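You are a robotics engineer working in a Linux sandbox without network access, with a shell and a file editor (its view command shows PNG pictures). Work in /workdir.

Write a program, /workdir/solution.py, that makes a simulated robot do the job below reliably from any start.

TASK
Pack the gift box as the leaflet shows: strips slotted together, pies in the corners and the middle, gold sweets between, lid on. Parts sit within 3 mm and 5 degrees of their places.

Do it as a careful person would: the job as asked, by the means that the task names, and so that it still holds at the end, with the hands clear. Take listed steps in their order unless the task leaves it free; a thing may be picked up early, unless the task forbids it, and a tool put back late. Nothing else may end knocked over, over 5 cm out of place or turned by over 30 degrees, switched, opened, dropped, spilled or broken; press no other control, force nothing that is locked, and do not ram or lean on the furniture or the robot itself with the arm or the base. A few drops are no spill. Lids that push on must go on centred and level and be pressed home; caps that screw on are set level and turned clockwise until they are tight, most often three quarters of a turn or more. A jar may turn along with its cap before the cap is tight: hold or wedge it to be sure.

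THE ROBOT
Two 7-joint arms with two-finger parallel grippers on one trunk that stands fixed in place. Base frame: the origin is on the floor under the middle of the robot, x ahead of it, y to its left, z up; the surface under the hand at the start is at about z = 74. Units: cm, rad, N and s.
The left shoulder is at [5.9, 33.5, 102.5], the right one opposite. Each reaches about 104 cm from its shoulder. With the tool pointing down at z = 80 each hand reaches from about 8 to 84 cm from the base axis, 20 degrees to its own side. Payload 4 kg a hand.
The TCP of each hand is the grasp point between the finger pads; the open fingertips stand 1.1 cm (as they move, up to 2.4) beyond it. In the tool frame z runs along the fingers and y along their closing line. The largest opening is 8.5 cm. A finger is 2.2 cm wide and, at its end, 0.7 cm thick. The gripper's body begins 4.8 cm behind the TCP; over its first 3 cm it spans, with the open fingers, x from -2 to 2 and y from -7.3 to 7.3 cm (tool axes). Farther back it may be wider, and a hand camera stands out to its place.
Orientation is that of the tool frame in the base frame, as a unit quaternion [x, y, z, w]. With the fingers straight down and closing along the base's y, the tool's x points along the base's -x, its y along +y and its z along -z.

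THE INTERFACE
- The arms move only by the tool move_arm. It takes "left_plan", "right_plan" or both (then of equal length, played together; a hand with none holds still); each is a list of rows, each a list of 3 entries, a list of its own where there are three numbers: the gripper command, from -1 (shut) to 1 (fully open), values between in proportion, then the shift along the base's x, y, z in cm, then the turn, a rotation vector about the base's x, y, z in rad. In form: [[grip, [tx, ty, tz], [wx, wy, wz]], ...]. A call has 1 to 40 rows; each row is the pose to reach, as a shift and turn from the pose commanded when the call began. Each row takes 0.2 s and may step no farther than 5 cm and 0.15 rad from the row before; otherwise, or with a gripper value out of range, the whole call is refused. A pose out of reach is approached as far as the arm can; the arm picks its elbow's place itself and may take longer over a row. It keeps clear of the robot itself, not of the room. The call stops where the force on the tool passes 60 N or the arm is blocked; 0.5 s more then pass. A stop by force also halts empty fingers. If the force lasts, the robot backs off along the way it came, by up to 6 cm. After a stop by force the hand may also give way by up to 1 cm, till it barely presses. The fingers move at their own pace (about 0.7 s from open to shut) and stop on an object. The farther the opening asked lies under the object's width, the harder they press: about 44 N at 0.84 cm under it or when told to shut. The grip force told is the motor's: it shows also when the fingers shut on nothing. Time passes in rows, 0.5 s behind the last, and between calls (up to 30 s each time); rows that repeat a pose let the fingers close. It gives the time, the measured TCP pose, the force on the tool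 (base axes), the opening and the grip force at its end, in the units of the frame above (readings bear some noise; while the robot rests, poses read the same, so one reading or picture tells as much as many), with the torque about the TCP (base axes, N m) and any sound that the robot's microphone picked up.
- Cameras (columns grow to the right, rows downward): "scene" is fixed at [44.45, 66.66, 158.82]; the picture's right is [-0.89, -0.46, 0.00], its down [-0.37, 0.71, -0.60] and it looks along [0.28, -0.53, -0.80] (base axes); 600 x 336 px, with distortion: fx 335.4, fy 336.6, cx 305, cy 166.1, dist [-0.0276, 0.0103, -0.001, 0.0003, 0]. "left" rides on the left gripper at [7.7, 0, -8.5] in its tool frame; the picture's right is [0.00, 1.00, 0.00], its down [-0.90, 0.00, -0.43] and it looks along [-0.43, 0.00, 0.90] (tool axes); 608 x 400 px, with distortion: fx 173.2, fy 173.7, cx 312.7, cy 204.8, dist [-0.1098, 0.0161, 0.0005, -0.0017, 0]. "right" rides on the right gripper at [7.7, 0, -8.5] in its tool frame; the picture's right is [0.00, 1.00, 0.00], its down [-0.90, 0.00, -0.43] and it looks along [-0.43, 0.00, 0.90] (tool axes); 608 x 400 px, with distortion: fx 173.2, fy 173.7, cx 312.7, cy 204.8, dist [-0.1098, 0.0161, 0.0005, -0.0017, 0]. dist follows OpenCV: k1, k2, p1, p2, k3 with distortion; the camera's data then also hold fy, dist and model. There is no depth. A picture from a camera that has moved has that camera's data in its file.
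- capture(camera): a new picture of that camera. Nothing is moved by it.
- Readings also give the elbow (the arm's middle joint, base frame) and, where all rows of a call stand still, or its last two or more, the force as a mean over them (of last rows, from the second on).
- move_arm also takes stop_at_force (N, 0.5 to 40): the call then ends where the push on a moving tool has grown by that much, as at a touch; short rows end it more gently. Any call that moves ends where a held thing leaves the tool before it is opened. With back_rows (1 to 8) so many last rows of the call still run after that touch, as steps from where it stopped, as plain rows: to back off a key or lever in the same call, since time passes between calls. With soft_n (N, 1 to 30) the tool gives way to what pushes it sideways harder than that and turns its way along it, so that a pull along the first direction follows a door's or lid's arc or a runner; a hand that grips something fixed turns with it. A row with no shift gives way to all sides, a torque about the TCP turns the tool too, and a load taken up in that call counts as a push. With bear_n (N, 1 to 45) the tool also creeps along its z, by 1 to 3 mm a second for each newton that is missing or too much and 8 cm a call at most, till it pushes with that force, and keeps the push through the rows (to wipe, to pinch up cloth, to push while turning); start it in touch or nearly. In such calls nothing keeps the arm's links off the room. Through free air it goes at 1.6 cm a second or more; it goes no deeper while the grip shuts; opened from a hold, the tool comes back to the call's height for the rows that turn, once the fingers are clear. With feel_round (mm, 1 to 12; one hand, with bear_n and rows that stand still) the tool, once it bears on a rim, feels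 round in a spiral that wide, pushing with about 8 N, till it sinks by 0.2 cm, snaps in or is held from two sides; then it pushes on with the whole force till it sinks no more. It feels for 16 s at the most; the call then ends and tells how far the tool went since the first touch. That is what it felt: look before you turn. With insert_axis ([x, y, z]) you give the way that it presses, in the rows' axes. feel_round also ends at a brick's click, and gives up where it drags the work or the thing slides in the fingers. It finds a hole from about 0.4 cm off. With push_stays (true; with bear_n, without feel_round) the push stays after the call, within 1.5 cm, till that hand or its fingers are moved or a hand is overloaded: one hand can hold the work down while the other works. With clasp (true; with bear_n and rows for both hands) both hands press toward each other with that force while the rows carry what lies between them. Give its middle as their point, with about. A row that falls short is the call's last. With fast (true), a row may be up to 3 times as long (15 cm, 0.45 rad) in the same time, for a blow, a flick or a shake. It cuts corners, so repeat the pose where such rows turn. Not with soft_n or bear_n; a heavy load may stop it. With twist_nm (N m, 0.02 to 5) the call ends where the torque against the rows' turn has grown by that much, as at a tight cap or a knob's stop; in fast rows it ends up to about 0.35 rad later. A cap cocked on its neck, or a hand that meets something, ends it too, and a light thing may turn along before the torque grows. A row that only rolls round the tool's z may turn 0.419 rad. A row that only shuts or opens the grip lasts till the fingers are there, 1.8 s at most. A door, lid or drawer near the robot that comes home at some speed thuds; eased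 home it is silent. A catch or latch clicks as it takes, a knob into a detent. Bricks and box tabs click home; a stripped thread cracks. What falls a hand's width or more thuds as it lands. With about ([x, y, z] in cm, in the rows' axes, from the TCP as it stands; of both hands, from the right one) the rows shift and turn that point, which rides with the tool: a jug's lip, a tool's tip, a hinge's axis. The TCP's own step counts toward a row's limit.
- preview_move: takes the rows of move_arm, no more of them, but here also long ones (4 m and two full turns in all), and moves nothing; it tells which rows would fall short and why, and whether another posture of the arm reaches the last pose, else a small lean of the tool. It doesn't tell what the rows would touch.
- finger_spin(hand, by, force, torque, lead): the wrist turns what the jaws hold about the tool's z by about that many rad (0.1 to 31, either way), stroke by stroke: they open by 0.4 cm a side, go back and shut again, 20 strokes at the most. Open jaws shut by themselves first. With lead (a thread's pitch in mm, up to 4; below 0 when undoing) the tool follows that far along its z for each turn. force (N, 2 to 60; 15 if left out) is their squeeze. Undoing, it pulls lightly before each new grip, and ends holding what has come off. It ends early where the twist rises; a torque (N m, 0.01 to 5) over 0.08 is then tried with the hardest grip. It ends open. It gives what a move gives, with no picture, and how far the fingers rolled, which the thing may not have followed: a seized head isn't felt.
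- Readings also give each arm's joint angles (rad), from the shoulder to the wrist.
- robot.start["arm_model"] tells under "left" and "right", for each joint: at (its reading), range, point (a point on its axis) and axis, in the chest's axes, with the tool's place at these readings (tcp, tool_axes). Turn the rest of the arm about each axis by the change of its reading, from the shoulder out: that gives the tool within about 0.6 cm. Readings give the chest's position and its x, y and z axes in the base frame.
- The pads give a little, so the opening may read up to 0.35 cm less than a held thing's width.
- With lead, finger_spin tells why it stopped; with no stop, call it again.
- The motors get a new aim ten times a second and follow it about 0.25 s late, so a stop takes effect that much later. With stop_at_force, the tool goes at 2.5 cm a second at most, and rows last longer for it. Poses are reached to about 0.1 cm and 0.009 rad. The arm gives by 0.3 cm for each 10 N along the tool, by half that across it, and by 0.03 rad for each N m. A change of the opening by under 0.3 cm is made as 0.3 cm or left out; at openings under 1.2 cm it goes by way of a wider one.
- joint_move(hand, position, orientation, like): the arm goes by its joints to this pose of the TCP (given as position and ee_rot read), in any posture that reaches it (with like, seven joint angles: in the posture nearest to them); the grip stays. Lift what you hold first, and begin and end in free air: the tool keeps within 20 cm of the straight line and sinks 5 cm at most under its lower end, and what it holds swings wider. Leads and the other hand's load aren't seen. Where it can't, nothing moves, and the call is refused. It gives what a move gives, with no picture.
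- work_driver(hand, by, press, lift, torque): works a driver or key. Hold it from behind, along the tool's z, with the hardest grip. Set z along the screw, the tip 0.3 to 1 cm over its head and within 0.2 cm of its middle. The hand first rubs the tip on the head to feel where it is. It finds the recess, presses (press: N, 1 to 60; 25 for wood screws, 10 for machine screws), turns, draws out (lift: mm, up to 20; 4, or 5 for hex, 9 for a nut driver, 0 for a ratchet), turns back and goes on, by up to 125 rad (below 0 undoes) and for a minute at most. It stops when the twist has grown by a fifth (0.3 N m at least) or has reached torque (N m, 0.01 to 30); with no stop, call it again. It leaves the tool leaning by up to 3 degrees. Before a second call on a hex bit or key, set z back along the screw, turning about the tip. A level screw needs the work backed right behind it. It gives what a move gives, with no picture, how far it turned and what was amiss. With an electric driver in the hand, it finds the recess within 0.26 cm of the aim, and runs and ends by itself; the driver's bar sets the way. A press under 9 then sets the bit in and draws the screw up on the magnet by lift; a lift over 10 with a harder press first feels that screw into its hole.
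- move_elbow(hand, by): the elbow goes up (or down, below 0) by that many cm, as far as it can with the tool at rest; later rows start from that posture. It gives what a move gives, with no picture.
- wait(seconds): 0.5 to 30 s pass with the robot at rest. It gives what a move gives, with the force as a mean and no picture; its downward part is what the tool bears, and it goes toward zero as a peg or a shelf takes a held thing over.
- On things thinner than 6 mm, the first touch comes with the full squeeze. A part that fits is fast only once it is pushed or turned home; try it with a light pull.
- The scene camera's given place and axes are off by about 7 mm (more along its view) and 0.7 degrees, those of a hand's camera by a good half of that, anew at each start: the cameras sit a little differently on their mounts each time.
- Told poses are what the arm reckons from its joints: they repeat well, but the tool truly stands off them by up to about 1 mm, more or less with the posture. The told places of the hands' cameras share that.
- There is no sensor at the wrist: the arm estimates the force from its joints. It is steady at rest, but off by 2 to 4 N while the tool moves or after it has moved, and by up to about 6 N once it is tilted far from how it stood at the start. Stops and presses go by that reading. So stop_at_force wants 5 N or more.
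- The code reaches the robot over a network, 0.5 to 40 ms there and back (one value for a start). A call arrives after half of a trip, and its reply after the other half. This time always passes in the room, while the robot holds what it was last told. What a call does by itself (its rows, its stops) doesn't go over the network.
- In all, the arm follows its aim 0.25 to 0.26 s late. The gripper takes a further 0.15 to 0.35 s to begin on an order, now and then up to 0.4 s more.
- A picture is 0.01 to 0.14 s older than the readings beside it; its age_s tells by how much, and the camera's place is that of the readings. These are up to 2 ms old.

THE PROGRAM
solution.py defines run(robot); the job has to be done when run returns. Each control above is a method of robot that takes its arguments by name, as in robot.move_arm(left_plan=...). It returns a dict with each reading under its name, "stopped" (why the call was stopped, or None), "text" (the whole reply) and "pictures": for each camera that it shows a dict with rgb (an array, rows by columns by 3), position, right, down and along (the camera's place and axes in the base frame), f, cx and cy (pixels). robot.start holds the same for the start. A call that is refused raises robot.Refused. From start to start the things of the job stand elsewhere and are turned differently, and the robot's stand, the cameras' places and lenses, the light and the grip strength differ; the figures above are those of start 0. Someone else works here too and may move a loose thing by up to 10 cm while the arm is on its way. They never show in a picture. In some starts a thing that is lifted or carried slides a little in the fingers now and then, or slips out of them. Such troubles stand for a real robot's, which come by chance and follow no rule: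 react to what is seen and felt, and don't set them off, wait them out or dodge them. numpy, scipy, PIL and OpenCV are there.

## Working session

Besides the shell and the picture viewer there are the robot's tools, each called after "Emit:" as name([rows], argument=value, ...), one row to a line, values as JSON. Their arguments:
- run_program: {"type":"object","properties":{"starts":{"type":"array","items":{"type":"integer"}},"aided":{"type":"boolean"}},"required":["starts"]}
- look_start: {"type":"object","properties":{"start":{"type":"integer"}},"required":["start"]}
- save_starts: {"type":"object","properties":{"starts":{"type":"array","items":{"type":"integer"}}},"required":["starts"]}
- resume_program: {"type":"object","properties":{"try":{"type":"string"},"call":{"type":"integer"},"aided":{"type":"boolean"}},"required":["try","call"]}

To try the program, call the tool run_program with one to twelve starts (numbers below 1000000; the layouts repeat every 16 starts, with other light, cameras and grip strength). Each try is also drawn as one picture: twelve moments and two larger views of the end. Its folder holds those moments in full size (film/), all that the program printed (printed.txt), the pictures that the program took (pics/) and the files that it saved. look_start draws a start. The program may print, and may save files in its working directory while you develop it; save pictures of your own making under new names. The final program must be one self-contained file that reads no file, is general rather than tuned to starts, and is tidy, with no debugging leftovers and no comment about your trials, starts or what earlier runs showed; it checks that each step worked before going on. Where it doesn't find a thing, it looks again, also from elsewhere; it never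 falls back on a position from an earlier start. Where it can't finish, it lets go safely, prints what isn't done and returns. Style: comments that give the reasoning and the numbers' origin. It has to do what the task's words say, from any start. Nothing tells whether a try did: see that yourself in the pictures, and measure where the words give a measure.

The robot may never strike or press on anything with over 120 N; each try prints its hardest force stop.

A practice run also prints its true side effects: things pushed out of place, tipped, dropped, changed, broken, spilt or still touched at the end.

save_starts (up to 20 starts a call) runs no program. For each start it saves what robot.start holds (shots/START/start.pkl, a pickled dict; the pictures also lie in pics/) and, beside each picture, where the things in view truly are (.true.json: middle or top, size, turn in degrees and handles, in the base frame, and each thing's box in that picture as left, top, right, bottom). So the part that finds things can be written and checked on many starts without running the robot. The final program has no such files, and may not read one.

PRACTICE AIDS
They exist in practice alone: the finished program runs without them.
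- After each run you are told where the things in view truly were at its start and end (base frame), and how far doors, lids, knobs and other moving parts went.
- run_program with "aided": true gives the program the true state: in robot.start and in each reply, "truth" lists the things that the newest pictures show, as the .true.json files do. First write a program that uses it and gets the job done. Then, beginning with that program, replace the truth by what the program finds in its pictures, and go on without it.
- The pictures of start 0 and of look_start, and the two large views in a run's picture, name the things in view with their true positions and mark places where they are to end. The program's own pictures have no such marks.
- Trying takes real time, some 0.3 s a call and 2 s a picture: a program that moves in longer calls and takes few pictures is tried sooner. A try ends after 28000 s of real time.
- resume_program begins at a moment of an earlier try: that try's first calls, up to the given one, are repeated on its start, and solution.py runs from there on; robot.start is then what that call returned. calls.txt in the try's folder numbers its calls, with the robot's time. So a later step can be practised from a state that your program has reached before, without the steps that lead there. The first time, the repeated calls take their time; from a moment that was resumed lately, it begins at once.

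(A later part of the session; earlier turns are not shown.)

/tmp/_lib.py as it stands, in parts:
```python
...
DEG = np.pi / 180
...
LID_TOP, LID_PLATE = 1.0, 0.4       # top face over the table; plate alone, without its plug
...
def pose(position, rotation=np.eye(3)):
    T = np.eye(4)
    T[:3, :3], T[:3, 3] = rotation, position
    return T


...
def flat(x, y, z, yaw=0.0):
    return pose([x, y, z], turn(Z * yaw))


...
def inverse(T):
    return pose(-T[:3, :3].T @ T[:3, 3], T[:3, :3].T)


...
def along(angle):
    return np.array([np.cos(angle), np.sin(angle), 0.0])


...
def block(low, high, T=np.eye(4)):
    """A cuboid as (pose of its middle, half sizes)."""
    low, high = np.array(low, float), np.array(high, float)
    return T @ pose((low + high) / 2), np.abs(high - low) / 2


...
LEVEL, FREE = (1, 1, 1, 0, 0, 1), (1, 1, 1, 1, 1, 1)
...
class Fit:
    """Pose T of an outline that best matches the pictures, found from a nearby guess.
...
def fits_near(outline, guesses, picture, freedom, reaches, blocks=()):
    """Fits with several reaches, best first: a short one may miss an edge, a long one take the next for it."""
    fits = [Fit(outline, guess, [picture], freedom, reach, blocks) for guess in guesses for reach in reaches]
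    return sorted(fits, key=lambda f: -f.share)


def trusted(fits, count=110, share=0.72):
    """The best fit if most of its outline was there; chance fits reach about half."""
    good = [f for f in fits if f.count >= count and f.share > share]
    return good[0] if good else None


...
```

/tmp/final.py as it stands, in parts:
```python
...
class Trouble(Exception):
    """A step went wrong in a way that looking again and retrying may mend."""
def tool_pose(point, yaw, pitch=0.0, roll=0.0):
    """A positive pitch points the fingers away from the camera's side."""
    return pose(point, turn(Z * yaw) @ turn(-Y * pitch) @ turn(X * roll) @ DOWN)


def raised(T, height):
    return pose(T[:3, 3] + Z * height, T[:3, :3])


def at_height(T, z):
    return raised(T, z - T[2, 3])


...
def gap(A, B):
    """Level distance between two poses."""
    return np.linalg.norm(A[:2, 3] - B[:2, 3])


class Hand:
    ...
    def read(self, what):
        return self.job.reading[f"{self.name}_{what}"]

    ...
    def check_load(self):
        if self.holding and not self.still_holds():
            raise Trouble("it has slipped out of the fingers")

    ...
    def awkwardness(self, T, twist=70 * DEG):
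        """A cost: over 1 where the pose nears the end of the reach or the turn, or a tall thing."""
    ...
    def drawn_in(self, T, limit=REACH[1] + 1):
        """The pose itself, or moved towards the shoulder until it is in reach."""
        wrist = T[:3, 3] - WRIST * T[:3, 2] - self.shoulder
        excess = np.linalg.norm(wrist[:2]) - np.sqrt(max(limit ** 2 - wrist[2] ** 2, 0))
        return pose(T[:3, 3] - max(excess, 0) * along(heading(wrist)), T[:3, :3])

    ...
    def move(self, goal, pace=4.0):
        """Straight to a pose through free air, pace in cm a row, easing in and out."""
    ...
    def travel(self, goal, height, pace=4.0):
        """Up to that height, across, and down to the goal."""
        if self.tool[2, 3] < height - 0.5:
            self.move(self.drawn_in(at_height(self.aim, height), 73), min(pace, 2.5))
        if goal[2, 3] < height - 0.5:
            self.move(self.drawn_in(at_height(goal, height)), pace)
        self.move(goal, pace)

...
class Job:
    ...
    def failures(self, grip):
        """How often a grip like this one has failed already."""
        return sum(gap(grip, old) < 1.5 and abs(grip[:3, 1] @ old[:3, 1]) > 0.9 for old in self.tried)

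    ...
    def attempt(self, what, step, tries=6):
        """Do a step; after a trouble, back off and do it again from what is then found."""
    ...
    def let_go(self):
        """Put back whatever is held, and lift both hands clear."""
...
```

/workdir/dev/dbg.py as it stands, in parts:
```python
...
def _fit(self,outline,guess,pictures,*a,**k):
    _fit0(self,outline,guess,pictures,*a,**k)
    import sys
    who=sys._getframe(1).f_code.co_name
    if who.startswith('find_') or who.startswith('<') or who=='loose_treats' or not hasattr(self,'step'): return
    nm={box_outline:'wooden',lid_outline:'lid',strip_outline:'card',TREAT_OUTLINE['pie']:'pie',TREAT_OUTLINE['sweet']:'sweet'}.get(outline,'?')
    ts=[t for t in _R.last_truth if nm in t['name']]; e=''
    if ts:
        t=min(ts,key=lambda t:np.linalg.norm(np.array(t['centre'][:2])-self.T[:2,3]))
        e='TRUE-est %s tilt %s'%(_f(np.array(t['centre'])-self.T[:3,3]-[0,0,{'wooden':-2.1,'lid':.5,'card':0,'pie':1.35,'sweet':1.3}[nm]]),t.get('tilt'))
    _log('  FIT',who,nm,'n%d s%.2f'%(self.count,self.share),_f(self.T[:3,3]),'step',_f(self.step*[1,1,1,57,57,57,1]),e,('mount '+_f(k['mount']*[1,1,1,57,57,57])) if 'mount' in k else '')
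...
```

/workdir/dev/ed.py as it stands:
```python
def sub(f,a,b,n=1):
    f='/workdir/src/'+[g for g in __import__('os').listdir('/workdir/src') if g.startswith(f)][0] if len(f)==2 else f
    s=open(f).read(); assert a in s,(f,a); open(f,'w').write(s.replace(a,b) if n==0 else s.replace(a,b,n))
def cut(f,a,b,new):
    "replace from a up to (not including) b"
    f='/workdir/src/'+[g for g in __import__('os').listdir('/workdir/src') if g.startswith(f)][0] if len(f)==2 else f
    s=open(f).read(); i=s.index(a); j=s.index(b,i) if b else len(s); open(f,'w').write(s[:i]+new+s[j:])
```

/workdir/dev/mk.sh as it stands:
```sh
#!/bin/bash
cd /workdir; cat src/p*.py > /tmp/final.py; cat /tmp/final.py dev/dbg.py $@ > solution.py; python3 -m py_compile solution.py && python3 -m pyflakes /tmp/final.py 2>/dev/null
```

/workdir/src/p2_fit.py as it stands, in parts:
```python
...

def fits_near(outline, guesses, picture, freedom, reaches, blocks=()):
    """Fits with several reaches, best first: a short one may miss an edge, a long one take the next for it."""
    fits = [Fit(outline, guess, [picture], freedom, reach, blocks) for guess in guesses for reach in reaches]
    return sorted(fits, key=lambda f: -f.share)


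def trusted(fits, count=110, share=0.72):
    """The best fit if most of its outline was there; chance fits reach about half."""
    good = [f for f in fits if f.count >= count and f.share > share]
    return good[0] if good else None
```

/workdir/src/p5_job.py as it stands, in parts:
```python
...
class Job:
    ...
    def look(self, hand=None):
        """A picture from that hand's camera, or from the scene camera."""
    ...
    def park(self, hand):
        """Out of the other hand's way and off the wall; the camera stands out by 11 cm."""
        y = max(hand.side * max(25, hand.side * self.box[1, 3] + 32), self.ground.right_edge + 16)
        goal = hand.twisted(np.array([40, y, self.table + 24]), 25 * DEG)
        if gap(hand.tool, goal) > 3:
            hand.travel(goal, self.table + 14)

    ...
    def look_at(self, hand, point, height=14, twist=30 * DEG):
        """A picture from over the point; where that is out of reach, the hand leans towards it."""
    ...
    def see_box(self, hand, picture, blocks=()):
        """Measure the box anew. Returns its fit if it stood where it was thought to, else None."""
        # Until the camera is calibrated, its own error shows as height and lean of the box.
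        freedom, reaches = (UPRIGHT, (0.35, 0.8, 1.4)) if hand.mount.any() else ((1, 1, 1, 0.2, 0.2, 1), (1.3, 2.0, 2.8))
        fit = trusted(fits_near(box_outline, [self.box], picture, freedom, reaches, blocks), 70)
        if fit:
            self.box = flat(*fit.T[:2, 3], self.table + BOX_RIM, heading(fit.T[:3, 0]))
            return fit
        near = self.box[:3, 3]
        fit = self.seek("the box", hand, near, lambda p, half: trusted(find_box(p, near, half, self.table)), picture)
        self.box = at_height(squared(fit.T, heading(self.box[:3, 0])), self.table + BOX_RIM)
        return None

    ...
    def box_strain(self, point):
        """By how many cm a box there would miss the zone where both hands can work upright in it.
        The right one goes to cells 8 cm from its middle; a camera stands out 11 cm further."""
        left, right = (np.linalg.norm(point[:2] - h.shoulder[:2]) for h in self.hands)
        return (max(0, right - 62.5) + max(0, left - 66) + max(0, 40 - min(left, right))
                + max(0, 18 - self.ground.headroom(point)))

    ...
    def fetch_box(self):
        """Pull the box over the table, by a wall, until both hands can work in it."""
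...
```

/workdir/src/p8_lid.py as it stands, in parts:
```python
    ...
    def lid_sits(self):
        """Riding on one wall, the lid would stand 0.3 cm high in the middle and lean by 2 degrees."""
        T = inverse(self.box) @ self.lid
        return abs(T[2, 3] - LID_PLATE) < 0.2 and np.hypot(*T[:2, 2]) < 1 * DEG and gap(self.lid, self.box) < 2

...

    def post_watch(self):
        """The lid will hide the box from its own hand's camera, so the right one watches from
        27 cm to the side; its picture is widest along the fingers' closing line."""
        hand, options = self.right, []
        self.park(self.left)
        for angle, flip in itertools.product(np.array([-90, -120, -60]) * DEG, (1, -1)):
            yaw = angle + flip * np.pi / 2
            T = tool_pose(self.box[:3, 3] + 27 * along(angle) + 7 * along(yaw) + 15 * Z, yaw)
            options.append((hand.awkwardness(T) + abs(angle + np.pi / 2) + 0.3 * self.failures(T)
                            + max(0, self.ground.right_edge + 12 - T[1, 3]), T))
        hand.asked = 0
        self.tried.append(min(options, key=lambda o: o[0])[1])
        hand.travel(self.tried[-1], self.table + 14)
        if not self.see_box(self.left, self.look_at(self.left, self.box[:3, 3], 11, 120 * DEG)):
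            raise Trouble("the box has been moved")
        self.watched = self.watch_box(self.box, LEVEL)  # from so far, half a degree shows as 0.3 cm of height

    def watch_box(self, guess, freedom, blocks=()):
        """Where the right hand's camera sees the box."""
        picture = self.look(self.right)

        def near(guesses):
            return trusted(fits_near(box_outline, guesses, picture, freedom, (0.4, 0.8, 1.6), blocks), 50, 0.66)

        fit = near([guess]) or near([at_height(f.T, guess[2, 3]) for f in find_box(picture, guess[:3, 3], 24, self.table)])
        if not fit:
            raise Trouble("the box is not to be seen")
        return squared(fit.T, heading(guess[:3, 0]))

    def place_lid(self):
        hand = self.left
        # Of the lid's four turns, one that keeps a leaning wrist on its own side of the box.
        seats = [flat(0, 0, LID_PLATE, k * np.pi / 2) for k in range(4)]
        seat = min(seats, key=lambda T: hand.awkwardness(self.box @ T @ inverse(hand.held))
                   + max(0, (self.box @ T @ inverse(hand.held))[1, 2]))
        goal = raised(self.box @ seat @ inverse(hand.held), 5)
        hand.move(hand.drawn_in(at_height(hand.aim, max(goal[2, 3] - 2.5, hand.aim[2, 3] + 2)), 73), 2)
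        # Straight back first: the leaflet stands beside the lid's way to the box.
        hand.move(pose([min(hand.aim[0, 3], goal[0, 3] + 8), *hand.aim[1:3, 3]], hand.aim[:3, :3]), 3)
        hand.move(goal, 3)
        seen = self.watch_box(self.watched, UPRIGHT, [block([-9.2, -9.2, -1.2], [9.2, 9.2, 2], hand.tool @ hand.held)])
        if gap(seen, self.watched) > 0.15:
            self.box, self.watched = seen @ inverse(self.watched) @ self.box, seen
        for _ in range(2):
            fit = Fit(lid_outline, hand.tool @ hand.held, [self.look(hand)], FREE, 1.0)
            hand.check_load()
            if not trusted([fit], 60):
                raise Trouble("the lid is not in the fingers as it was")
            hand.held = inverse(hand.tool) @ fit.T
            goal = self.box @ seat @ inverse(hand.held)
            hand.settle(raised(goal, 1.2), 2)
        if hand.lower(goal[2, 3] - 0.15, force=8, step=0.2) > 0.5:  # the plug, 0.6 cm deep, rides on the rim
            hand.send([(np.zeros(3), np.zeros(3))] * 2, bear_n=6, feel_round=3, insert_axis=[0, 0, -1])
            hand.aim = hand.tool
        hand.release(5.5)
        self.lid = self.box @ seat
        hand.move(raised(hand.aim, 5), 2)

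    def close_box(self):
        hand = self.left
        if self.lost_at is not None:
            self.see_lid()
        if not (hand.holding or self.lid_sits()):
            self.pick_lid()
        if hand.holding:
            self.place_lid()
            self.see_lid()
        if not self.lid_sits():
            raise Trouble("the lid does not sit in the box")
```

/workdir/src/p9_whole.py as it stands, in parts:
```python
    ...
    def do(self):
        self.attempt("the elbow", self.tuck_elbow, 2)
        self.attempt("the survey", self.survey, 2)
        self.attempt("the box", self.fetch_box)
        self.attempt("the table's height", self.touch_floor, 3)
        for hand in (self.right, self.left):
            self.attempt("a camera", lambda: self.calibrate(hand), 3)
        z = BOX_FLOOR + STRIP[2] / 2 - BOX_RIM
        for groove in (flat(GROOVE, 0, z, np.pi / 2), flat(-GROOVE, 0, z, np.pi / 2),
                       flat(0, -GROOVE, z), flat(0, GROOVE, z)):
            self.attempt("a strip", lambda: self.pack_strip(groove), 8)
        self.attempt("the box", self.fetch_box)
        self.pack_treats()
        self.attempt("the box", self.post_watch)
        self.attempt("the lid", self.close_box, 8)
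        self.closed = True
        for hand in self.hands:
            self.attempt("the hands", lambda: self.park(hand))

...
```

```bash
cd /workdir && cat > /tmp/e.py <<'EOF'
exec(open('dev/ed.py').read())
cut('p8','''    def post_watch''','''        for _ in range(2):
            fit = Fit(lid_outline, hand.tool''','''    def post_watch(self):
        """The lid will hide the box from its own hand's camera, so the right one watches from
        27 cm to the side; its picture is widest along the fingers' closing line."""
        hand, options = self.right, []
        if self.box_strain(self.box[:3, 3]) > 4:
            self.fetch_box()
        self.park(self.left)
        for angle, flip in itertools.product(np.array([-90, -120, -60]) * DEG, (1, -1)):
            yaw = angle + flip * np.pi / 2
            T = tool_pose(self.box[:3, 3] + 27 * along(angle) + 7 * along(yaw) + 15 * Z, yaw)
            options.append((hand.awkwardness(T) + abs(angle + np.pi / 2) + 0.3 * self.failures(T)
                            + max(0, self.ground.right_edge + 12 - T[1, 3]), T))
        hand.asked = 0
        self.tried.append(min(options, key=lambda o: o[0])[1])
        hand.travel(self.tried[-1], self.table + 14)
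        if self.see_box(self.left, self.look_at(self.left, self.box[:3, 3], 11, 120 * DEG)):
            # From so far, half a degree of error in the camera shows as 0.3 cm of height.
            self.watched = trusted(fits_near(box_outline, self.box, self.look(hand), LEVEL, (0.4, 0.8, 1.6)))
        if not self.watched:
            raise Trouble("the box is no longer where it was")

    def box_stays(self):
        """Whether the watching camera still sees the box in its place. The lid leaves only a third
        of it in view, so in any doubt it is lifted to show the whole."""
        hand = self.left
        for lift, share in ((0, 0.9), (8, 0.7)):
            if lift:
                hand.move(hand.drawn_in(raised(hand.aim, lift)), 2)
            lid = block([-9.2, -9.2, -1.2], [9.2, 9.2, 2], hand.tool @ hand.held)
            fit = Fit(box_outline, self.watched.T, [self.look(self.right)], reach=0.4, blocks=[lid])
            if trusted([fit], 50, share * self.watched.share) and gap(fit.T, self.watched.T) < 0.15:
                return True
        return False

    def place_lid(self):
        hand = self.left
        # Of the lid's four turns, one that keeps a leaning wrist on its own side of the box.
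        seats = [flat(0, 0, LID_PLATE, k * np.pi / 2) for k in range(4)]
        seat = min(seats, key=lambda T: hand.awkwardness(self.box @ T @ inverse(hand.held))
                   + max(0, (self.box @ T @ inverse(hand.held))[1, 2]))
        goal = raised(self.box @ seat @ inverse(hand.held), 5)
        hand.move(hand.drawn_in(at_height(hand.aim, max(goal[2, 3] - 2.5, hand.aim[2, 3] + 2)), 73), 2)
        # Straight back first: the leaflet stands beside the lid's way to the box.
        corner = pose([min(hand.aim[0, 3], goal[0, 3] + 8), *hand.aim[1:3, 3]], hand.aim[:3, :3])
        hand.move(corner, 3)
        hand.move(goal, 3)
        if not (self.watched and self.box_stays()):
            hand.check_load()
            self.watched = None
            hand.move(corner, 3)
            self.let_go()
            raise Trouble("the box has been moved")
''')
sub('p8','''        if not (hand.holding or self.lid_sits()):
''','''        if not (hand.holding or self.lid_sits()):
            if not self.watched:
                self.post_watch()
''')
sub('p9','''        self.attempt("the box", self.post_watch)
        self.attempt("the lid", self.close_box, 8)''','''        self.attempt("the lid", self.close_box, 10)''')
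cut('p2','def fits_near','def trusted','''def fits_near(outline, guess, picture, freedom, reaches, blocks=()):
    """Fits with several reaches, best first: a short one may miss an edge, a long one take the next for it."""
    return sorted((Fit(outline, guess, [picture], freedom, reach, blocks) for reach in reaches), key=lambda f: -f.share)


''')
sub('p5','fits_near(box_outline, [self.box], picture','fits_near(box_outline, self.box, picture')
EOF
python3 /tmp/e.py; sed -i "s/    if who.startswith('find_') or who.startswith('<')/    if sys._getframe(2).f_code.co_name=='fits_near': who=sys._getframe(3).f_code.co_name\n&/" dev/dbg.py; dev/mk.sh; python3 dev/res.py runs/039_start8[1-689] runs/039_start9* | cut -c1-190
```

```text
039_start81: true off max 0.12 tilt 0 n9; seen off max 0.13 share min 0.80; elbow y -34; pie peaks []; lid [-0.02,0.02,-0.01,0.18,-0.19,-0.,-0.24]
039_start82: true off max 0.17 tilt 0 n9; seen off max 0.22 share min 0.85; elbow y -29; pie peaks []; lid [0.02,0.02,0.01,0.07,0.1,-0.,-0.2]
039_start83: true off max 0.19 tilt 0 n9; seen off max 0.15 share min 0.90; elbow y -29; pie peaks []; lid [-0.06,-0.01,-0.04,0.02,0.,-0.04,-0.12]
039_start84: true off max 0.16 tilt 0 n9; seen off max 0.16 share min 0.85; elbow y -31; pie peaks []; lid 1,0.06,-0.05,0.,-0.22] [0.03,0.04,0.,-0.06,0.07,-0.02,-0.24]
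039_start85: true off max 0.14 tilt 0 n9; seen off max 0.15 share min 0.83; elbow y -33; pie peaks []; lid [-0.04,-0.01,-0.01,0.15,0.04,-0.,-0.12]
039_start86: true off max 0.15 tilt 0 n9; seen off max 0.18 share min 0.82; elbow y -30; pie peaks []; lid [0.02,0.,0.,-0.,0.16,-0.05,-0.13]
039_start88: true off max 0.15 tilt 0 n9; seen off max 0.13 share min 0.83; elbow y -35; pie peaks []; lid [0.04,-0.03,0.03,0.33,0.18,0.06,-0.17]
039_start89: true off max 0.11 tilt 0 n9; seen off max 0.16 share min 0.82; elbow y -29; pie peaks []; lid [0.03,0.04,0.05,-0.08,0.11,0.03,-0.14]
039_start90: true off max 0.16 tilt 0 n9; seen off max 0.15 share min 0.87; elbow y -29; pie peaks []; lid [0.03,-0.04,-0.02,0.08,0.25,0.01,-0.1]
039_start91: true off max 0.21 tilt 0 n9; seen off max 0.18 share min 0.88; elbow y -32; pie peaks []; lid [0.01,0.01,0.,-0.25,0.1,-0.1,-0.05]
039_start92: true off max 0.22 tilt 0 n9; seen off max 0.19 share min 0.87; elbow y -29; pie peaks []; lid [0.05,0.01,-0.,-0.05,0.21,-0.02,-0.12]
```

View /tmp/m.png

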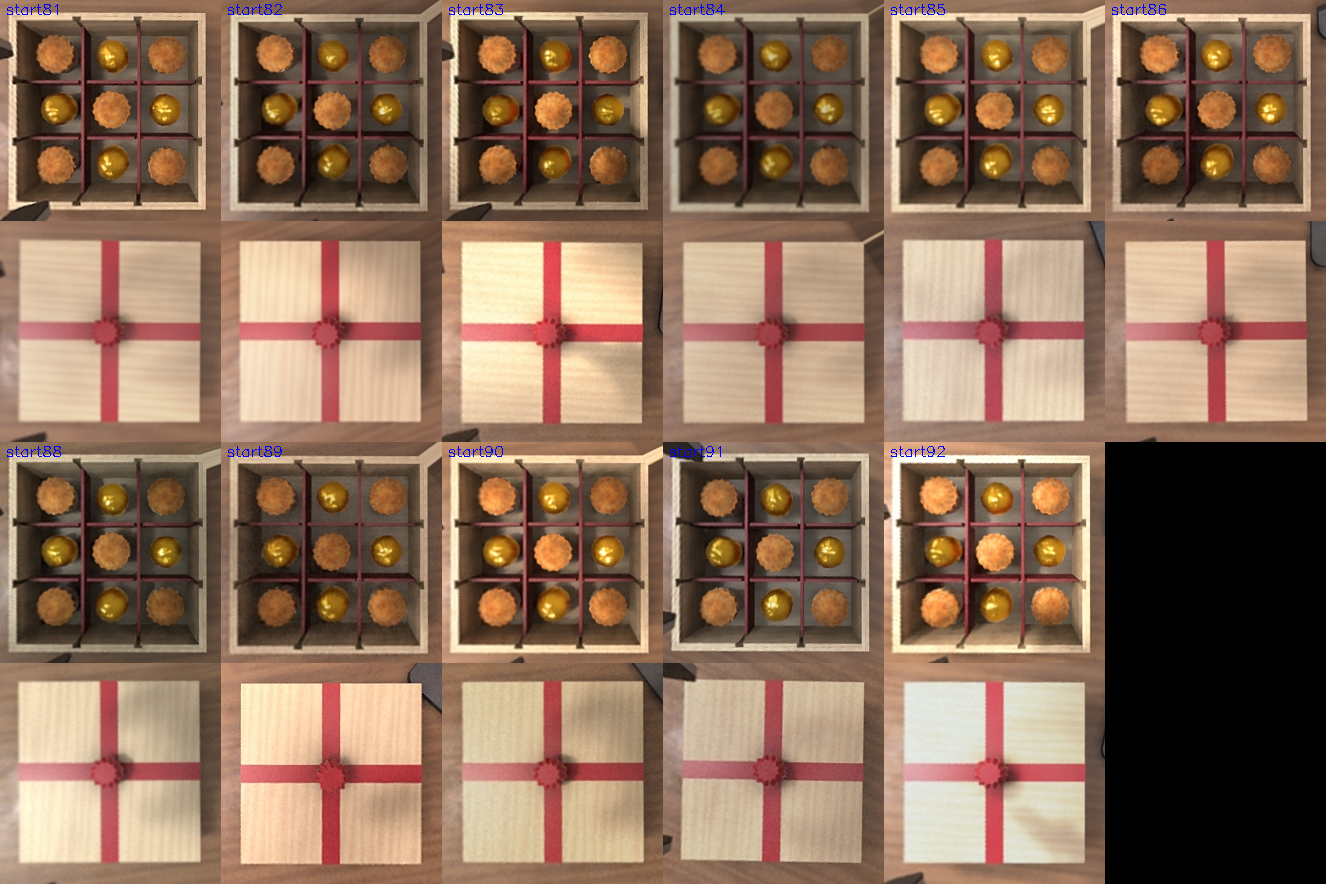

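Emit:
run_program(starts=[87,91,93,94,95,96,97,98,99,100,101,102], aided=true)

```text
start 87: the program ran to its end; ended at 755 s after 519 calls; force stops 0; side effects: none; picture: runs/041_start87/film.png
truly, at the start (base frame, cm): wooden gift box middle [75.3, 5.2, 76.1], turned -98.0 degrees; slotted card strip middle [67.7, 32.0, 75.7], turned -90.0 degrees; slotted card strip middle [71.3, 32.0, 75.7], turned -90.0 degrees; slotted card strip middle [74.9, 32.0, 75.7], turned -90.0 degrees; slotted card strip middle [78.5, 32.0, 75.7], turned -90.0 degrees; little pie middle [62.3, -16.0, 76.2], turned -96.0 degrees; foil wrapped sweet middle [67.9, -31.0, 76.1], turned -59.0 degrees; little pie middle [61.5, -23.1, 76.2], turned -22.0 degrees; foil wrapped sweet middle [76.6, -17.5, 76.1], turned 15.0 degrees; little pie middle [60.8, -30.3, 76.2], turned 52.0 degrees; foil wrapped sweet middle [75.9, -24.7, 76.1], turned 89.0 degrees; little pie middle [69.5, -16.7, 76.2], turned 126.0 degrees; foil wrapped sweet middle [75.1, -31.8, 76.1], turned 163.0 degrees; little pie middle [68.7, -23.9, 76.2], turned -160.0 degrees; gift box lid middle [102.7, 24.4, 75.5], turned -128.0 degrees; slate board middle [68.7, -23.9, 74.4], turned -96.0 degrees
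truly, at the end (base frame, cm): wooden gift box middle [55.4, 0.2, 76.1], turned -97.0 degrees; gift box lid middle [55.4, 0.2, 79.1], turned 173.0 degrees; slate board middle [68.7, -23.9, 74.4], turned -96.0 degrees; strip rest middle [73.3, 32.0, 74.7], turned -89.0 degrees
#204 a pie: the box does not stay in one place
#519 The box is packed and closed.
calls 519 real 1509

start 91: the program ran to its end; ended at 682 s after 515 calls; force stops 0; side effects: none; picture: runs/041_start91/film.png
truly, at the start (base frame, cm): wooden gift box middle [64.8, -3.2, 76.1], turned -71.0 degrees; slotted card strip middle [57.3, 22.2, 75.7], turned -89.0 degrees; slotted card strip middle [60.9, 22.2, 75.7], turned -89.0 degrees; slotted card strip middle [64.5, 22.3, 75.7], turned -89.0 degrees; slotted card strip middle [68.1, 22.4, 75.7], turned -89.0 degrees; little pie middle [63.8, -26.9, 76.2], turned -99.0 degrees; foil wrapped sweet middle [68.6, -42.2, 76.1], turned -62.0 degrees; little pie middle [62.6, -34.0, 76.2], turned -25.0 degrees; foil wrapped sweet middle [78.0, -29.2, 76.1], turned 12.0 degrees; little pie middle [61.5, -41.1, 76.2], turned 49.0 degrees; foil wrapped sweet middle [76.8, -36.3, 76.1], turned 86.0 degrees; little pie middle [70.9, -28.0, 76.2], turned 123.0 degrees; foil wrapped sweet middle [75.7, -43.4, 76.1], turned 160.0 degrees; little pie middle [69.7, -35.1, 76.2], turned -163.0 degrees; gift box lid middle [82.5, 26.1, 75.5], turned -83.0 degrees; slate board middle [69.7, -35.1, 74.4], turned -99.0 degrees
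truly, at the end (base frame, cm): wooden gift box middle [59.9, -2.7, 76.1], turned -72.0 degrees; gift box lid middle [59.9, -2.8, 79.1], turned 108.0 degrees; strip rest middle [62.8, 22.3, 74.7], turned -89.0 degrees; slate board middle [69.7, -35.1, 74.4], turned -99.0 degrees
#267 a pie: the pie is no longer where it was
#343 a sweet: it has slipped out of the fingers
#515 The box is packed and closed.
calls 515 real 1345

start 93: the program ran to its end; ended at 613 s after 446 calls; force stops 0; side effects: none; picture: runs/041_start93/film.png
truly, at the start (base frame, cm): wooden gift box middle [65.8, 13.5, 76.1], turned -88.0 degrees; slotted card strip middle [55.8, 37.3, 75.7], turned -92.0 degrees; slotted card strip middle [59.4, 37.2, 75.7], turned -92.0 degrees; slotted card strip middle [63.0, 37.0, 75.7], turned -92.0 degrees; slotted card strip middle [66.6, 36.9, 75.7], turned -92.0 degrees; little pie middle [61.8, -6.9, 76.2], turned -94.0 degrees; foil wrapped sweet middle [67.9, -21.8, 76.1], turned -57.0 degrees; little pie middle [61.3, -14.1, 76.2], turned -20.0 degrees; foil wrapped sweet middle [76.1, -7.9, 76.1], turned 17.0 degrees; little pie middle [60.8, -21.3, 76.2], turned 54.0 degrees; foil wrapped sweet middle [75.6, -15.1, 76.1], turned 91.0 degrees; little pie middle [68.9, -7.4, 76.2], turned 128.0 degrees; foil wrapped sweet middle [75.1, -22.3, 76.1], turned 165.0 degrees; little pie middle [68.4, -14.6, 76.2], turned -158.0 degrees; gift box lid middle [87.2, 39.4, 75.5], turned -168.0 degrees; strip rest middle [61.2, 37.1, 74.7], turned -92.0 degrees
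truly, at the end (base frame, cm): wooden gift box middle [51.7, 8.4, 76.1], turned -88.0 degrees; gift box lid middle [51.7, 8.4, 79.1], turned 93.0 degrees; strip rest middle [61.2, 37.0, 74.7], turned -90.0 degrees; slate board middle [68.4, -14.6, 74.4], turned -94.0 degrees
#177 a pie: the pie is no longer where it was
#446 The box is packed and closed.
calls 446 real 1222

start 94: the program ran to its end; ended at 624 s after 451 calls; force stops 0; side effects: none; picture: runs/041_start94/film.png
truly, at the start (base frame, cm): 
truly, at the end (base frame, cm): wooden gift box middle [55.3, 3.8, 76.1], turned -88.0 degrees; gift box lid middle [55.3, 3.8, 79.1], turned -179.0 degrees; strip rest middle [67.1, 31.8, 74.7], turned -59.0 degrees; slate board middle [68.4, -20.2, 74.4], turned -77.0 degrees
#451 The box is packed and closed.
calls 451 real 1247

start 95: the program ran to its end; ended at 599 s after 449 calls; force stops 0; side effects: none; picture: runs/041_start95/film.png
truly, at the start (base frame, cm): 
truly, at the end (base frame, cm): wooden gift box middle [49.1, 11.0, 76.1], turned -66.0 degrees; gift box lid middle [49.2, 11.0, 79.1], turned 115.0 degrees; strip rest middle [55.7, 38.6, 74.7], turned -73.0 degrees; slate board middle [58.4, -11.8, 74.4], turned -70.0 degrees
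#130 a strip: it has slipped out of the fingers
#449 The box is packed and closed.
calls 449 real 1191

start 96: the program ran to its end; ended at 781 s after 573 calls; force stops 0; side effects: none; picture: runs/041_start96/film.png
truly, at the start (base frame, cm): 
truly, at the end (base frame, cm): wooden gift box middle [49.3, 10.1, 76.1], turned -88.0 degrees; gift box lid middle [49.3, 10.2, 79.1], turned -178.0 degrees; strip rest middle [65.6, 37.2, 74.7], turned -114.0 degrees; slate board middle [70.0, -12.3, 74.4], turned -88.0 degrees
#312 a sweet: it has slipped out of the fingers
#455 a sweet: it has slipped out of the fingers
#573 The box is packed and closed.
calls 573 real 1548

start 97: the program ran to its end; ended at 577 s after 431 calls; force stops 0; side effects: none; picture: runs/041_start97/film.png
truly, at the start (base frame, cm): wooden gift box middle [59.3, -2.5, 76.1], turned -93.0 degrees; slotted card strip middle [50.3, 20.1, 75.7], turned -99.0 degrees; slotted card strip middle [53.9, 19.6, 75.7], turned -99.0 degrees; slotted card strip middle [57.4, 19.0, 75.7], turned -99.0 degrees; slotted card strip middle [61.0, 18.5, 75.7], turned -99.0 degrees; little pie middle [53.3, -24.4, 76.2], turned -84.0 degrees; foil wrapped sweet middle [61.9, -38.0, 76.1], turned -47.0 degrees; little pie middle [54.0, -31.6, 76.2], turned -10.0 degrees; foil wrapped sweet middle [67.6, -23.0, 76.1], turned 27.0 degrees; little pie middle [54.7, -38.8, 76.2], turned 64.0 degrees; foil wrapped sweet middle [68.3, -30.2, 76.1], turned 101.0 degrees; little pie middle [60.5, -23.7, 76.2], turned 138.0 degrees; foil wrapped sweet middle [69.0, -37.3, 76.1], turned 175.0 degrees; little pie middle [61.2, -30.9, 76.2], turned -148.0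 degrees; gift box lid middle [78.0, 23.9, 75.5], turned -120.0 degrees; slate board middle [61.2, -30.9, 74.4], turned -84.0 degrees
truly, at the end (base frame, cm): wooden gift box middle [59.3, -2.4, 76.1], turned -93.0 degrees; gift box lid middle [59.4, -2.4, 79.1], turned 87.0 degrees; strip rest middle [55.7, 19.3, 74.7], turned -99.0 degrees; slate board middle [61.2, -30.9, 74.4], turned -84.0 degrees
#387 the lid: it has slipped out of the fingers
#431 The box is packed and closed.
calls 431 real 1152

start 98: the program ran to its end; ended at 558 s after 427 calls; force stops 0; side effects: none; picture: runs/041_start98/film.png
truly, at the start (base frame, cm): wooden gift box middle [58.6, 1.3, 76.1], turned -113.0 degrees; slotted card strip middle [49.3, 31.5, 75.7], turned -119.0 degrees; slotted card strip middle [52.4, 29.8, 75.7], turned -119.0 degrees; slotted card strip middle [55.6, 28.0, 75.7], turned -119.0 degrees; slotted card strip middle [58.7, 26.3, 75.7], turned -119.0 degrees; little pie middle [56.1, -18.3, 76.2], turned -86.0 degrees; foil wrapped sweet middle [64.3, -32.2, 76.1], turned -49.0 degrees; little pie middle [56.6, -25.5, 76.2], turned -12.0 degrees; foil wrapped sweet middle [70.4, -17.3, 76.1], turned 25.0 degrees; little pie middle [57.1, -32.7, 76.2], turned 62.0 degrees; foil wrapped sweet middle [70.9, -24.5, 76.1], turned 99.0 degrees; little pie middle [63.3, -17.8, 76.2], turned 136.0 degrees; foil wrapped sweet middle [71.5, -31.7, 76.1], turned 173.0 degrees; little pie middle [63.8, -25.0, 76.2], turned -150.0 degrees; gift box lid middle [80.0, 30.0, 75.5], turned 72.0 degrees; slate board middle [63.8, -25.0, 74.4], turned -86.0 degrees
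truly, at the end (base frame, cm): wooden gift box middle [56.7, 1.5, 76.1], turned -113.0 degrees; gift box lid middle [56.8, 1.5, 79.1], turned -23.0 degrees; strip rest middle [54.2, 28.8, 74.7], turned -118.0 degrees; slate board middle [63.8, -25.0, 74.4], turned -86.0 degrees
#427 The box is packed and closed.
calls 427 real 1128

start 99: the program ran to its end; ended at 727 s after 539 calls; force stops 0; side effects: none; picture: runs/041_start99/film.png
truly, at the start (base frame, cm): wooden gift box middle [66.5, 8.3, 76.1], turned -89.0 degrees; slotted card strip middle [53.0, 31.6, 75.7], turned -86.0 degrees; slotted card strip middle [56.6, 31.8, 75.7], turned -86.0 degrees; slotted card strip middle [60.2, 32.1, 75.7], turned -86.0 degrees; slotted card strip middle [63.8, 32.3, 75.7], turned -86.0 degrees; little pie middle [59.9, -14.4, 76.2], turned -96.0 degrees; foil wrapped sweet middle [65.6, -29.4, 76.1], turned -59.0 degrees; little pie middle [59.2, -21.5, 76.2], turned -22.0 degrees; foil wrapped sweet middle [74.2, -15.8, 76.1], turned 15.0 degrees; little pie middle [58.4, -28.7, 76.2], turned 52.0 degrees; foil wrapped sweet middle [73.5, -23.0, 76.1], turned 89.0 degrees; little pie middle [67.1, -15.1, 76.2], turned 126.0 degrees; foil wrapped sweet middle [72.8, -30.2, 76.1], turned 163.0 degrees; little pie middle [66.3, -22.3, 76.2], turned -160.0 degrees; gift box lid middle [87.8, 26.4, 75.5], turned -99.0 degrees; strip rest middle [58.4, 31.9, 74.7], turned -86.0 degrees
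truly, at the end (base frame, cm): wooden gift box middle [56.3, 2.2, 76.1], turned -90.0 degrees; gift box lid middle [56.4, 2.1, 79.1], turned 90.0 degrees; strip rest middle [58.4, 31.9, 74.7], turned -86.0 degrees; slate board middle [66.3, -22.3, 74.4], turned -96.0 degrees
#354 a sweet: it has slipped out of the fingers
#494 the lid: the lid is no longer where it was
#539 The box is packed and closed.
calls 539 real 1433

start 100: the program ran to its end; ended at 718 s after 531 calls; force stops 0; side effects: none; picture: runs/041_start100/film.png
truly, at the start (base frame, cm): wooden gift box middle [69.4, 7.6, 76.1], turned -108.0 degrees; slotted card strip middle [59.4, 30.2, 75.7], turned -75.0 degrees; slotted card strip middle [62.8, 31.1, 75.7], turned -75.0 degrees; slotted card strip middle [66.3, 32.1, 75.7], turned -75.0 degrees; slotted card strip middle [69.8, 33.0, 75.7], turned -75.0 degrees; little pie middle [55.2, -16.5, 76.2], turned -77.0 degrees; foil wrapped sweet middle [65.6, -28.8, 76.1], turned -40.0 degrees; little pie middle [56.9, -23.5, 76.2], turned -3.0 degrees; foil wrapped sweet middle [69.2, -13.2, 76.1], turned 34.0 degrees; little pie middle [58.6, -30.5, 76.2], turned 71.0 degrees; foil wrapped sweet middle [70.9, -20.2, 76.1], turned 108.0 degrees; little pie middle [62.2, -14.8, 76.2], turned 145.0 degrees; foil wrapped sweet middle [72.6, -27.2, 76.1], turned -178.0 degrees; little pie middle [63.9, -21.8, 76.2], turned -141.0 degrees; gift box lid middle [93.7, 33.5, 75.5], turned 165.0 degrees; slate board middle [63.9, -21.8, 74.4], turned -77.0 degrees
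truly, at the end (base frame, cm): wooden gift box middle [52.4, 7.1, 76.1], turned -108.0 degrees; gift box lid middle [52.4, 7.2, 79.1], turned 72.0 degrees; slate board middle [63.9, -21.8, 74.4], turned -77.0 degrees; strip rest middle [64.3, 31.7, 74.7], turned -78.0 degrees
#267 a pie: it has slipped out of the fingers
#531 The box is packed and closed.
calls 531 real 1421

start 101: the program ran to its end; ended at 636 s after 461 calls; force stops 0; side effects: none; picture: runs/041_start101/film.png
truly, at the start (base frame, cm): wooden gift box middle [64.7, 6.3, 76.1], turned -102.0 degrees; slotted card strip middle [55.3, 28.6, 75.7], turned -96.0 degrees; slotted card strip middle [58.9, 28.2, 75.7], turned -96.0 degrees; slotted card strip middle [62.4, 27.8, 75.7], turned -96.0 degrees; slotted card strip middle [66.0, 27.4, 75.7], turned -96.0 degrees; little pie middle [55.7, -16.1, 76.2], turned -82.0 degrees; foil wrapped sweet middle [64.8, -29.4, 76.1], turned -45.0 degrees; little pie middle [56.7, -23.3, 76.2], turned -8.0 degrees; foil wrapped sweet middle [69.9, -14.1, 76.1], turned 29.0 degrees; little pie middle [57.7, -30.4, 76.2], turned 66.0 degrees; foil wrapped sweet middle [70.9, -21.3, 76.1], turned 103.0 degrees; little pie middle [62.8, -15.1, 76.2], turned 140.0 degrees; foil wrapped sweet middle [71.9, -28.4, 76.1], turned 177.0 degrees; little pie middle [63.8, -22.3, 76.2], turned -146.0 degrees; gift box lid middle [84.2, 32.1, 75.5], turned -86.0 degrees; slate board middle [63.8, -22.3, 74.4], turned -82.0 degrees
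truly, at the end (base frame, cm): wooden gift box middle [56.4, 2.7, 76.1], turned -101.0 degrees; gift box lid middle [56.4, 2.8, 79.1], turned 169.0 degrees; strip rest middle [60.7, 27.9, 74.7], turned -96.0 degrees; slate board middle [63.8, -22.3, 74.4], turned -82.0 degrees
#203 a pie: the pie is no longer where it was
#417 the lid: the lid is no longer where it was
#461 The box is packed and closed.
calls 461 real 1249

start 102: the program ran to its end; ended at 635 s after 455 calls; force stops 0; side effects: none; picture: runs/041_start102/film.png
truly, at the start (base frame, cm): wooden gift box middle [66.0, 16.2, 76.1], turned -91.0 degrees; slotted card strip middle [50.2, 33.9, 75.7], turned -71.0 degrees; slotted card strip middle [53.7, 35.1, 75.7], turned -71.0 degrees; slotted card strip middle [57.1, 36.2, 75.7], turned -71.0 degrees; slotted card strip middle [60.5, 37.4, 75.7], turned -71.0 degrees; little pie middle [60.6, -3.8, 76.2], turned -90.0 degrees; foil wrapped sweet middle [67.7, -18.2, 76.1], turned -53.0 degrees; little pie middle [60.5, -11.0, 76.2], turned -16.0 degrees; foil wrapped sweet middle [75.0, -3.9, 76.1], turned 21.0 degrees; little pie middle [60.5, -18.2, 76.2], turned 58.0 degrees; foil wrapped sweet middle [74.9, -11.1, 76.1], turned 95.0 degrees; little pie middle [67.8, -3.8, 76.2], turned 132.0 degrees; foil wrapped sweet middle [74.9, -18.3, 76.1], turned 169.0 degrees; little pie middle [67.7, -11.0, 76.2], turned -154.0 degrees; gift box lid middle [77.4, 43.4, 75.5], turned -116.0 degrees; strip rest middle [55.4, 35.7, 74.7], turned -71.0 degrees
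truly, at the end (base frame, cm): wooden gift box middle [47.7, 11.4, 76.1], turned -91.0 degrees; gift box lid middle [47.7, 11.4, 79.1], turned 89.0 degrees; strip rest middle [55.4, 35.7, 74.7], turned -70.0 degrees; slate board middle [67.7, -11.0, 74.4], turned -90.0 degrees
#212 a pie: the pie is no longer where it was
#455 The box is packed and closed.
calls 455 real 1251
```

```bash
cd /workdir && python3 dev/res.py runs/041* | cut -c1-130; grep -h "FIT box_stays" runs/041*/log.txt | awk '{printf "%s %s %s; ", $4,$5,$8}'
```

```text
041_start100: true off max 0.13 tilt 0 n9; seen off max 0.13 share min 0.90; elbow y -31; pie peaks []; lid [0.01,-0.,0.01,0.25,0.
041_start101: true off max 0.18 tilt 0 n9; seen off max 0.14 share min 0.87; elbow y -32; pie peaks []; lid 5,-0.1,0.03,-0.05,-0.1
041_start102: true off max 0.10 tilt 0 n9; seen off max 0.12 share min 0.82; elbow y -29; pie peaks [15]; lid [0.,0.01,0.,-0.05,0.
041_start87: true off max 0.14 tilt 0 n9; seen off max 0.13 share min 0.80; elbow y -34; pie peaks []; lid [0.02,0.01,0.,0.07,0.08
041_start91: true off max 0.30 tilt 0 n9; seen off max 0.18 share min 0.87; elbow y -31; pie peaks []; lid [-0.03,0.,-0.02,0.02,0.
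041_start93: true off max 0.14 tilt 0 n9; seen off max 0.17 share min 0.83; elbow y -29; pie peaks []; lid [0.04,0.01,-0.08,0.14,0
041_start94: true off max 0.09 tilt 0 n9; seen off max 0.12 share min 0.87; elbow y -29; pie peaks []; lid [0.,-0.02,-0.01,-0.03,0
041_start95: true off max 0.13 tilt 0 n9; seen off max 0.14 share min 0.85; elbow y -29; pie peaks []; lid [0.01,-0.,-0.01,0.07,0.
041_start96: true off max 0.21 tilt 0 n9; seen off max 0.13 share min 0.88; elbow y -29; pie peaks []; lid [0.04,-0.,0.01,-0.16,0.
041_start97: true off max 0.15 tilt 0 n9; seen off max 0.14 share min 0.88; elbow y -31; pie peaks []; lid .15,0.11,-0.03,-0.19] [
041_start98: true off max 0.18 tilt 0 n9; seen off max 0.09 share min 0.82; elbow y -34; pie peaks []; lid [0.03,-0.01,-0.05,0.18,
041_start99: true off max 0.17 tilt 0 n9; seen off max 0.16 share min 0.87; elbow y -29; pie peaks []; lid ,0.18,0.,0.01,-0.01] [-
n100 s1.00 [0.,0.01,0.,0.,0.,0.02,0.07]; n97 s0.95 [0.03,0.01,0.,0.,0.,-0.07,0.06]; n103 s1.00 [0.03,0.,0.,0.,0.,-0.12,0.07]; n92 s0.88 [-0.,-0.03,0.,0.,0.,-0.01,0.08]; n292 s0.99 [0.01,0.,0.,0.,0.,-0.01,0.17]; n102 s1.00 [0.07,0.01,0.,0.,0.,-0.4,0.06]; n76 s0.72 [0.04,0.01,0.,0.,0.,-0.14,0.01]; n296 s1.00 [-0.,0.,0.,0.,0.,0.,0.03]; n102 s0.98 [0.,0.01,0.,0.,0.,-0.03,0.03]; n95 s0.70 [0.02,-0.01,0.,0.,0.,-0.04,0.07]; n242 s0.94 [0.01,-0.,0.,0.,0.,0.01,0.13]; n87 s0.84 [0.03,-0.,0.,0.,0.,-0.06,0.09]; n296 s1.00 [0.01,0.,0.,0.,0.,-0.,0.06]; n102 s0.98 [0.01,-0.01,0.,0.,0.,-0.03,0.07]; n89 s0.67 [-0.01,0.01,0.,0.,0.,-0.04,0.17]; n197 s0.90 [-0.01,0.02,0.,0.,0.,-0.06,0.19]; n99 s0.95 [0.02,-0.,0.,0.,0.,-0.11,0.11]; 
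```

```bash
cd /workdir; grep -n "FIT\|PRINT\|>>" runs/041_start87/log.txt | awk -F: '$1>200 && $1<330' | cut -c1-170 | grep -n "see_box\|PRINT\|>>" | sed -n 1,50p | cut -d: -f3- | awk '{print $1,$2,$4,$5,$10}' | tr '\n' ';'; echo; grep "FIT treat_in\|mount\|>> take" runs/041_start91/log.txt | cut -c1-150 | tail -34; grep -B4 -A6 "w3.[5-8][0-9]/.* g1[45]" runs/041_start102/log.txt | cut -c1-130 | head -30
```

```text
>> pick_strip   ;>> seek   ;>> place_strip   ;FIT see_box n188 s0.90 [0.03,-0.06,-0.02];FIT see_box n188 s0.90 [0.03,-0.06,-0.02];FIT see_box n188 s0.90 [0.03,-0.06,-0.02];>> pick_strip   ;>> seek   ;>> place_strip   ;FIT see_box n190 s0.88 [0.02,0.07,-0.02];FIT see_box n190 s0.88 [0.02,0.07,-0.02];FIT see_box n190 s0.88 [0.02,0.07,-0.02];>> fetch_box   ;>> pick_treat   ;>> seek   ;>> place_treat   ;FIT see_box n109 s0.67 ;FIT see_box n109 s0.67 ;FIT see_box n109 s0.67 ;>> seek   ;FIT see_box n107 s0.66 ;FIT see_box n107 s0.66 ;FIT see_box n107 s0.66 ;>> seek   ;FIT see_box n108 s0.67 ;FIT see_box n108 s0.67 ;FIT see_box n108 s0.67 ;>> seek   ;FIT see_box n109 s0.67 ;FIT see_box n109 s0.67 ;FIT see_box n109 s0.67 ;>> seek   ;PRINT a the box one;>> place_treat   ;
  FIT treat_in pie n59 s0.98 [63.57,4.33,74.4] step [0.02,-0.01,0.,0.,0.,0.,-0.14] TRUE-est [-0.17,0.07,0.15] tilt 0 
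  FIT treat_in pie n60 s1.00 [52.82,0.67,74.4] step [-0.07,-0.19,0.,0.,0.,0.,-0.18] TRUE-est [-0.02,-0.07,0.15] tilt 0 
  FIT treat_in pie n60 s1.00 [52.81,0.72,74.4] step [-0.06,-0.06,0.,0.,0.,0.,-0.15] TRUE-est [-0.11,-0.02,0.15] tilt 0 
  FIT treat_in pie n59 s0.98 [59.98,-2.91,74.4] step [0.02,-0.06,0.,0.,0.,0.,-0.13] TRUE-est [-0.08,0.11,0.15] tilt 0 
  FIT treat_in pie n57 s0.95 [67.09,-6.4,74.4] step [0.,-0.13,0.,0.,0.,0.,-0.14] TRUE-est [-0.09,-0.,0.15] tilt 0 
  FIT treat_in pie n59 s0.98 [56.45,-9.94,74.4] step [0.1,0.01,0.,0.,0.,0.,-0.11] TRUE-est [-0.05,0.14,0.15] tilt 0 
  FIT treat_in sweet n60 s1.00 [61.78,-8.17,74.4] step [0.04,-0.07,0.,0.,0.,0.,0.04] TRUE-est [-0.08,0.07,0.1] tilt 0 
>> take_stock #345
  FIT treat_in pie n60 s1.00 [63.37,4.41,74.4] step [0.05,0.01,0.,0.,0.,0.,-0.21] TRUE-est [0.03,-0.01,0.15] tilt 0 
  FIT treat_in pie n60 s1.00 [52.62,0.54,74.4] step [-0.1,-0.02,0.,0.,0.,0.,-0.19] TRUE-est [0.08,0.16,0.15] tilt 0 
  FIT treat_in pie n60 s1.00 [59.95,-2.84,74.4] step [0.03,-0.04,0.,0.,0.,0.,-0.17] TRUE-est [-0.05,0.04,0.15] tilt 0 
  FIT treat_in pie n60 s1.00 [67.19,-6.35,74.4] step [0.04,-0.14,0.,0.,0.,0.,-0.2] TRUE-est [-0.19,-0.05,0.15] tilt 0 
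  FIT treat_in pie n60 s1.00 [56.57,-10.01,74.4] step [0.07,-0.01,0.,0.,0.,0.,-0.18] TRUE-est [-0.17,0.21,0.15] tilt 0 
  FIT treat_in sweet n60 s1.00 [61.85,-8.17,74.4] step [0.03,-0.06,0.,0.,0.,0.,-0.03] TRUE-est [-0.15,0.07,0.1] tilt 0 
>> take_stock #382
  FIT treat_in pie n60 s1.00 [63.38,4.38,74.4] step [0.05,-0.01,0.,0.,0.,0.,-0.19] TRUE-est [0.02,0.02,0.15] tilt 0 
  FIT treat_in pie n60 s1.00 [52.64,0.53,74.4] step [-0.09,-0.03,0.,0.,0.,0.,-0.2] TRUE-est [0.06,0.17,0.15] tilt 0 
  FIT treat_in pie n60 s1.00 [59.96,-2.87,74.4] step [0.03,-0.05,0.,0.,0.,0.,-0.16] TRUE-est [-0.06,0.07,0.15] tilt 0 
  FIT treat_in pie n60 s1.00 [67.19,-6.37,74.4] step [0.03,-0.15,0.,0.,0.,0.,-0.23] TRUE-est [-0.19,-0.03,0.15] tilt 0 
  FIT treat_in pie n57 s0.95 [56.58,-10.03,74.4] step [0.08,-0.03,0.,0.,0.,0.,-0.21] TRUE-est [-0.18,0.23,0.15] tilt 0 
  FIT treat_in sweet n60 s1.00 [61.85,-8.18,74.4] step [0.03,-0.06,0.,0.,0.,0.,-0.04] TRUE-est [-0.15,0.08,0.1] tilt 0 
  FIT treat_in sweet n60 s1.00 [54.41,-4.5,74.4] step [-0.05,0.01,0.,0.,0.,0.,0.03] TRUE-est [0.09,-0.1,0.1] tilt 0 
  FIT treat_in sweet n59 s0.98 [65.16,-0.99,74.4] step [0.01,-0.03,0.,0.,0.,0.,0.04] TRUE-est [0.04,-0.01,0.1] tilt 0 
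  FIT treat_in sweet n60 s1.00 [58.25,2.45,74.4] step [0.07,-0.08,0.,0.,0.,0.,-0.11] TRUE-est [-0.05,0.15,0.1] tilt 0 
>> take_stock #469
  FIT treat_in pie n60 s1.00 [63.36,4.38,74.4] step [0.05,-0.03,0.,0.,0.,0.,-0.25] TRUE-est [0.04,0.02,0.15] tilt 0 
  FIT treat_in pie n60 s1.00 [52.62,0.53,74.4] step [-0.08,-0.04,0.,0.,0.,0.,-0.18] TRUE-est [0.08,0.17,0.15] tilt 0 
  FIT treat_in pie n60 s1.00 [59.94,-2.86,74.4] step [0.04,-0.06,0.,0.,0.,0.,-0.17] TRUE-est [-0.04,0.06,0.15] tilt 0 
  FIT treat_in pie n59 s0.98 [67.15,-6.37,74.4] step [0.02,-0.16,0.,0.,0.,0.,-0.26] TRUE-est [-0.15,-0.03,0.15] tilt 0 
  FIT treat_in pie n60 s1.00 [56.55,-10.01,74.4] step [0.08,-0.02,0.,0.,0.,0.,-0.21] TRUE-est [-0.15,0.21,0.15] tilt 0 
  FIT treat_in sweet n59 s0.98 [61.83,-8.18,74.4] step [0.03,-0.07,0.,0.,0.,0.,-0.03] TRUE-est [-0.13,0.08,0.1] tilt 0 
  FIT treat_in sweet n57 s0.95 [54.6,-4.76,74.4] step [0.,-0.06,0.,0.,0.,0.,0.09] TRUE-est [-0.1,0.16,0.1] tilt 0 
  FIT treat_in sweet n59 s0.98 [65.19,-1.05,74.4] step [-0.04,-0.12,0.,0.,0.,0.,0.1] TRUE-est [0.01,0.05,0.1] tilt 0 
  FIT treat_in sweet n52 s0.87 [58.12,2.36,74.4] step [0.07,-0.16,0.,0.,0.,0.,-0.07] TRUE-est [0.08,0.24,0.1] tilt 0 
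  FIT pick_treat pie n60 s1.00 [67.73,-10.91,74.71] step [0.06,-0.,0.,0.,0.,0.,-0.01] TRUE-est [-0.03,-0.09,0.14] tilt 0 
   #251 t368 r 1 [-0.01,0.04,-0.39] -> [67.5,-10.35,80.62] w4.90/4.88 g0.1 F [-1.3,-1.1,0.] j7 -1.37 e [38, -15, 123] 
   #252 t370 r 7 [-0.,-0.,-2.59] -> [67.49,-10.33,78.03] w4.90/4.88 g0.1 F [-1.1,-0.9,0.] j7 -1.36 e [39, -15, 121] 
   #253 t371 r 1 [0.,0.,0.] -> [67.5,-10.33,78.05] w3.88/3.94 g0.5 F [-1.,-0.8,0.4] j7 -1.36 e [39, -15, 121] 
   #254 t372 r 1 [0.,0.,0.] -> [67.51,-10.31,78.11] w3.68/3.31 g14.6 F [-1.3,-1.,1.3] j7 -1.37 e [39, -15, 122] 
   #255 wait
   #256 wait
   #257 wait
>> place_treat #257
   #258 t376 r 3 [0.,0.,4.34] -> [67.6,-10.32,79.28] w3.68/3.74 g1.0 F [-1.9,-0.6,0.9] j7 -1.37 e [39, -15, 122] stopped in row 1 
   #259 t377 r 3 [-0.08,-0.03,3.14] -> [67.55,-10.37,82.42] w3.68/3.74 g0.9 F [-2.7,-0.4,0.2] j7 -1.38 e [38, -16, 123] 
```

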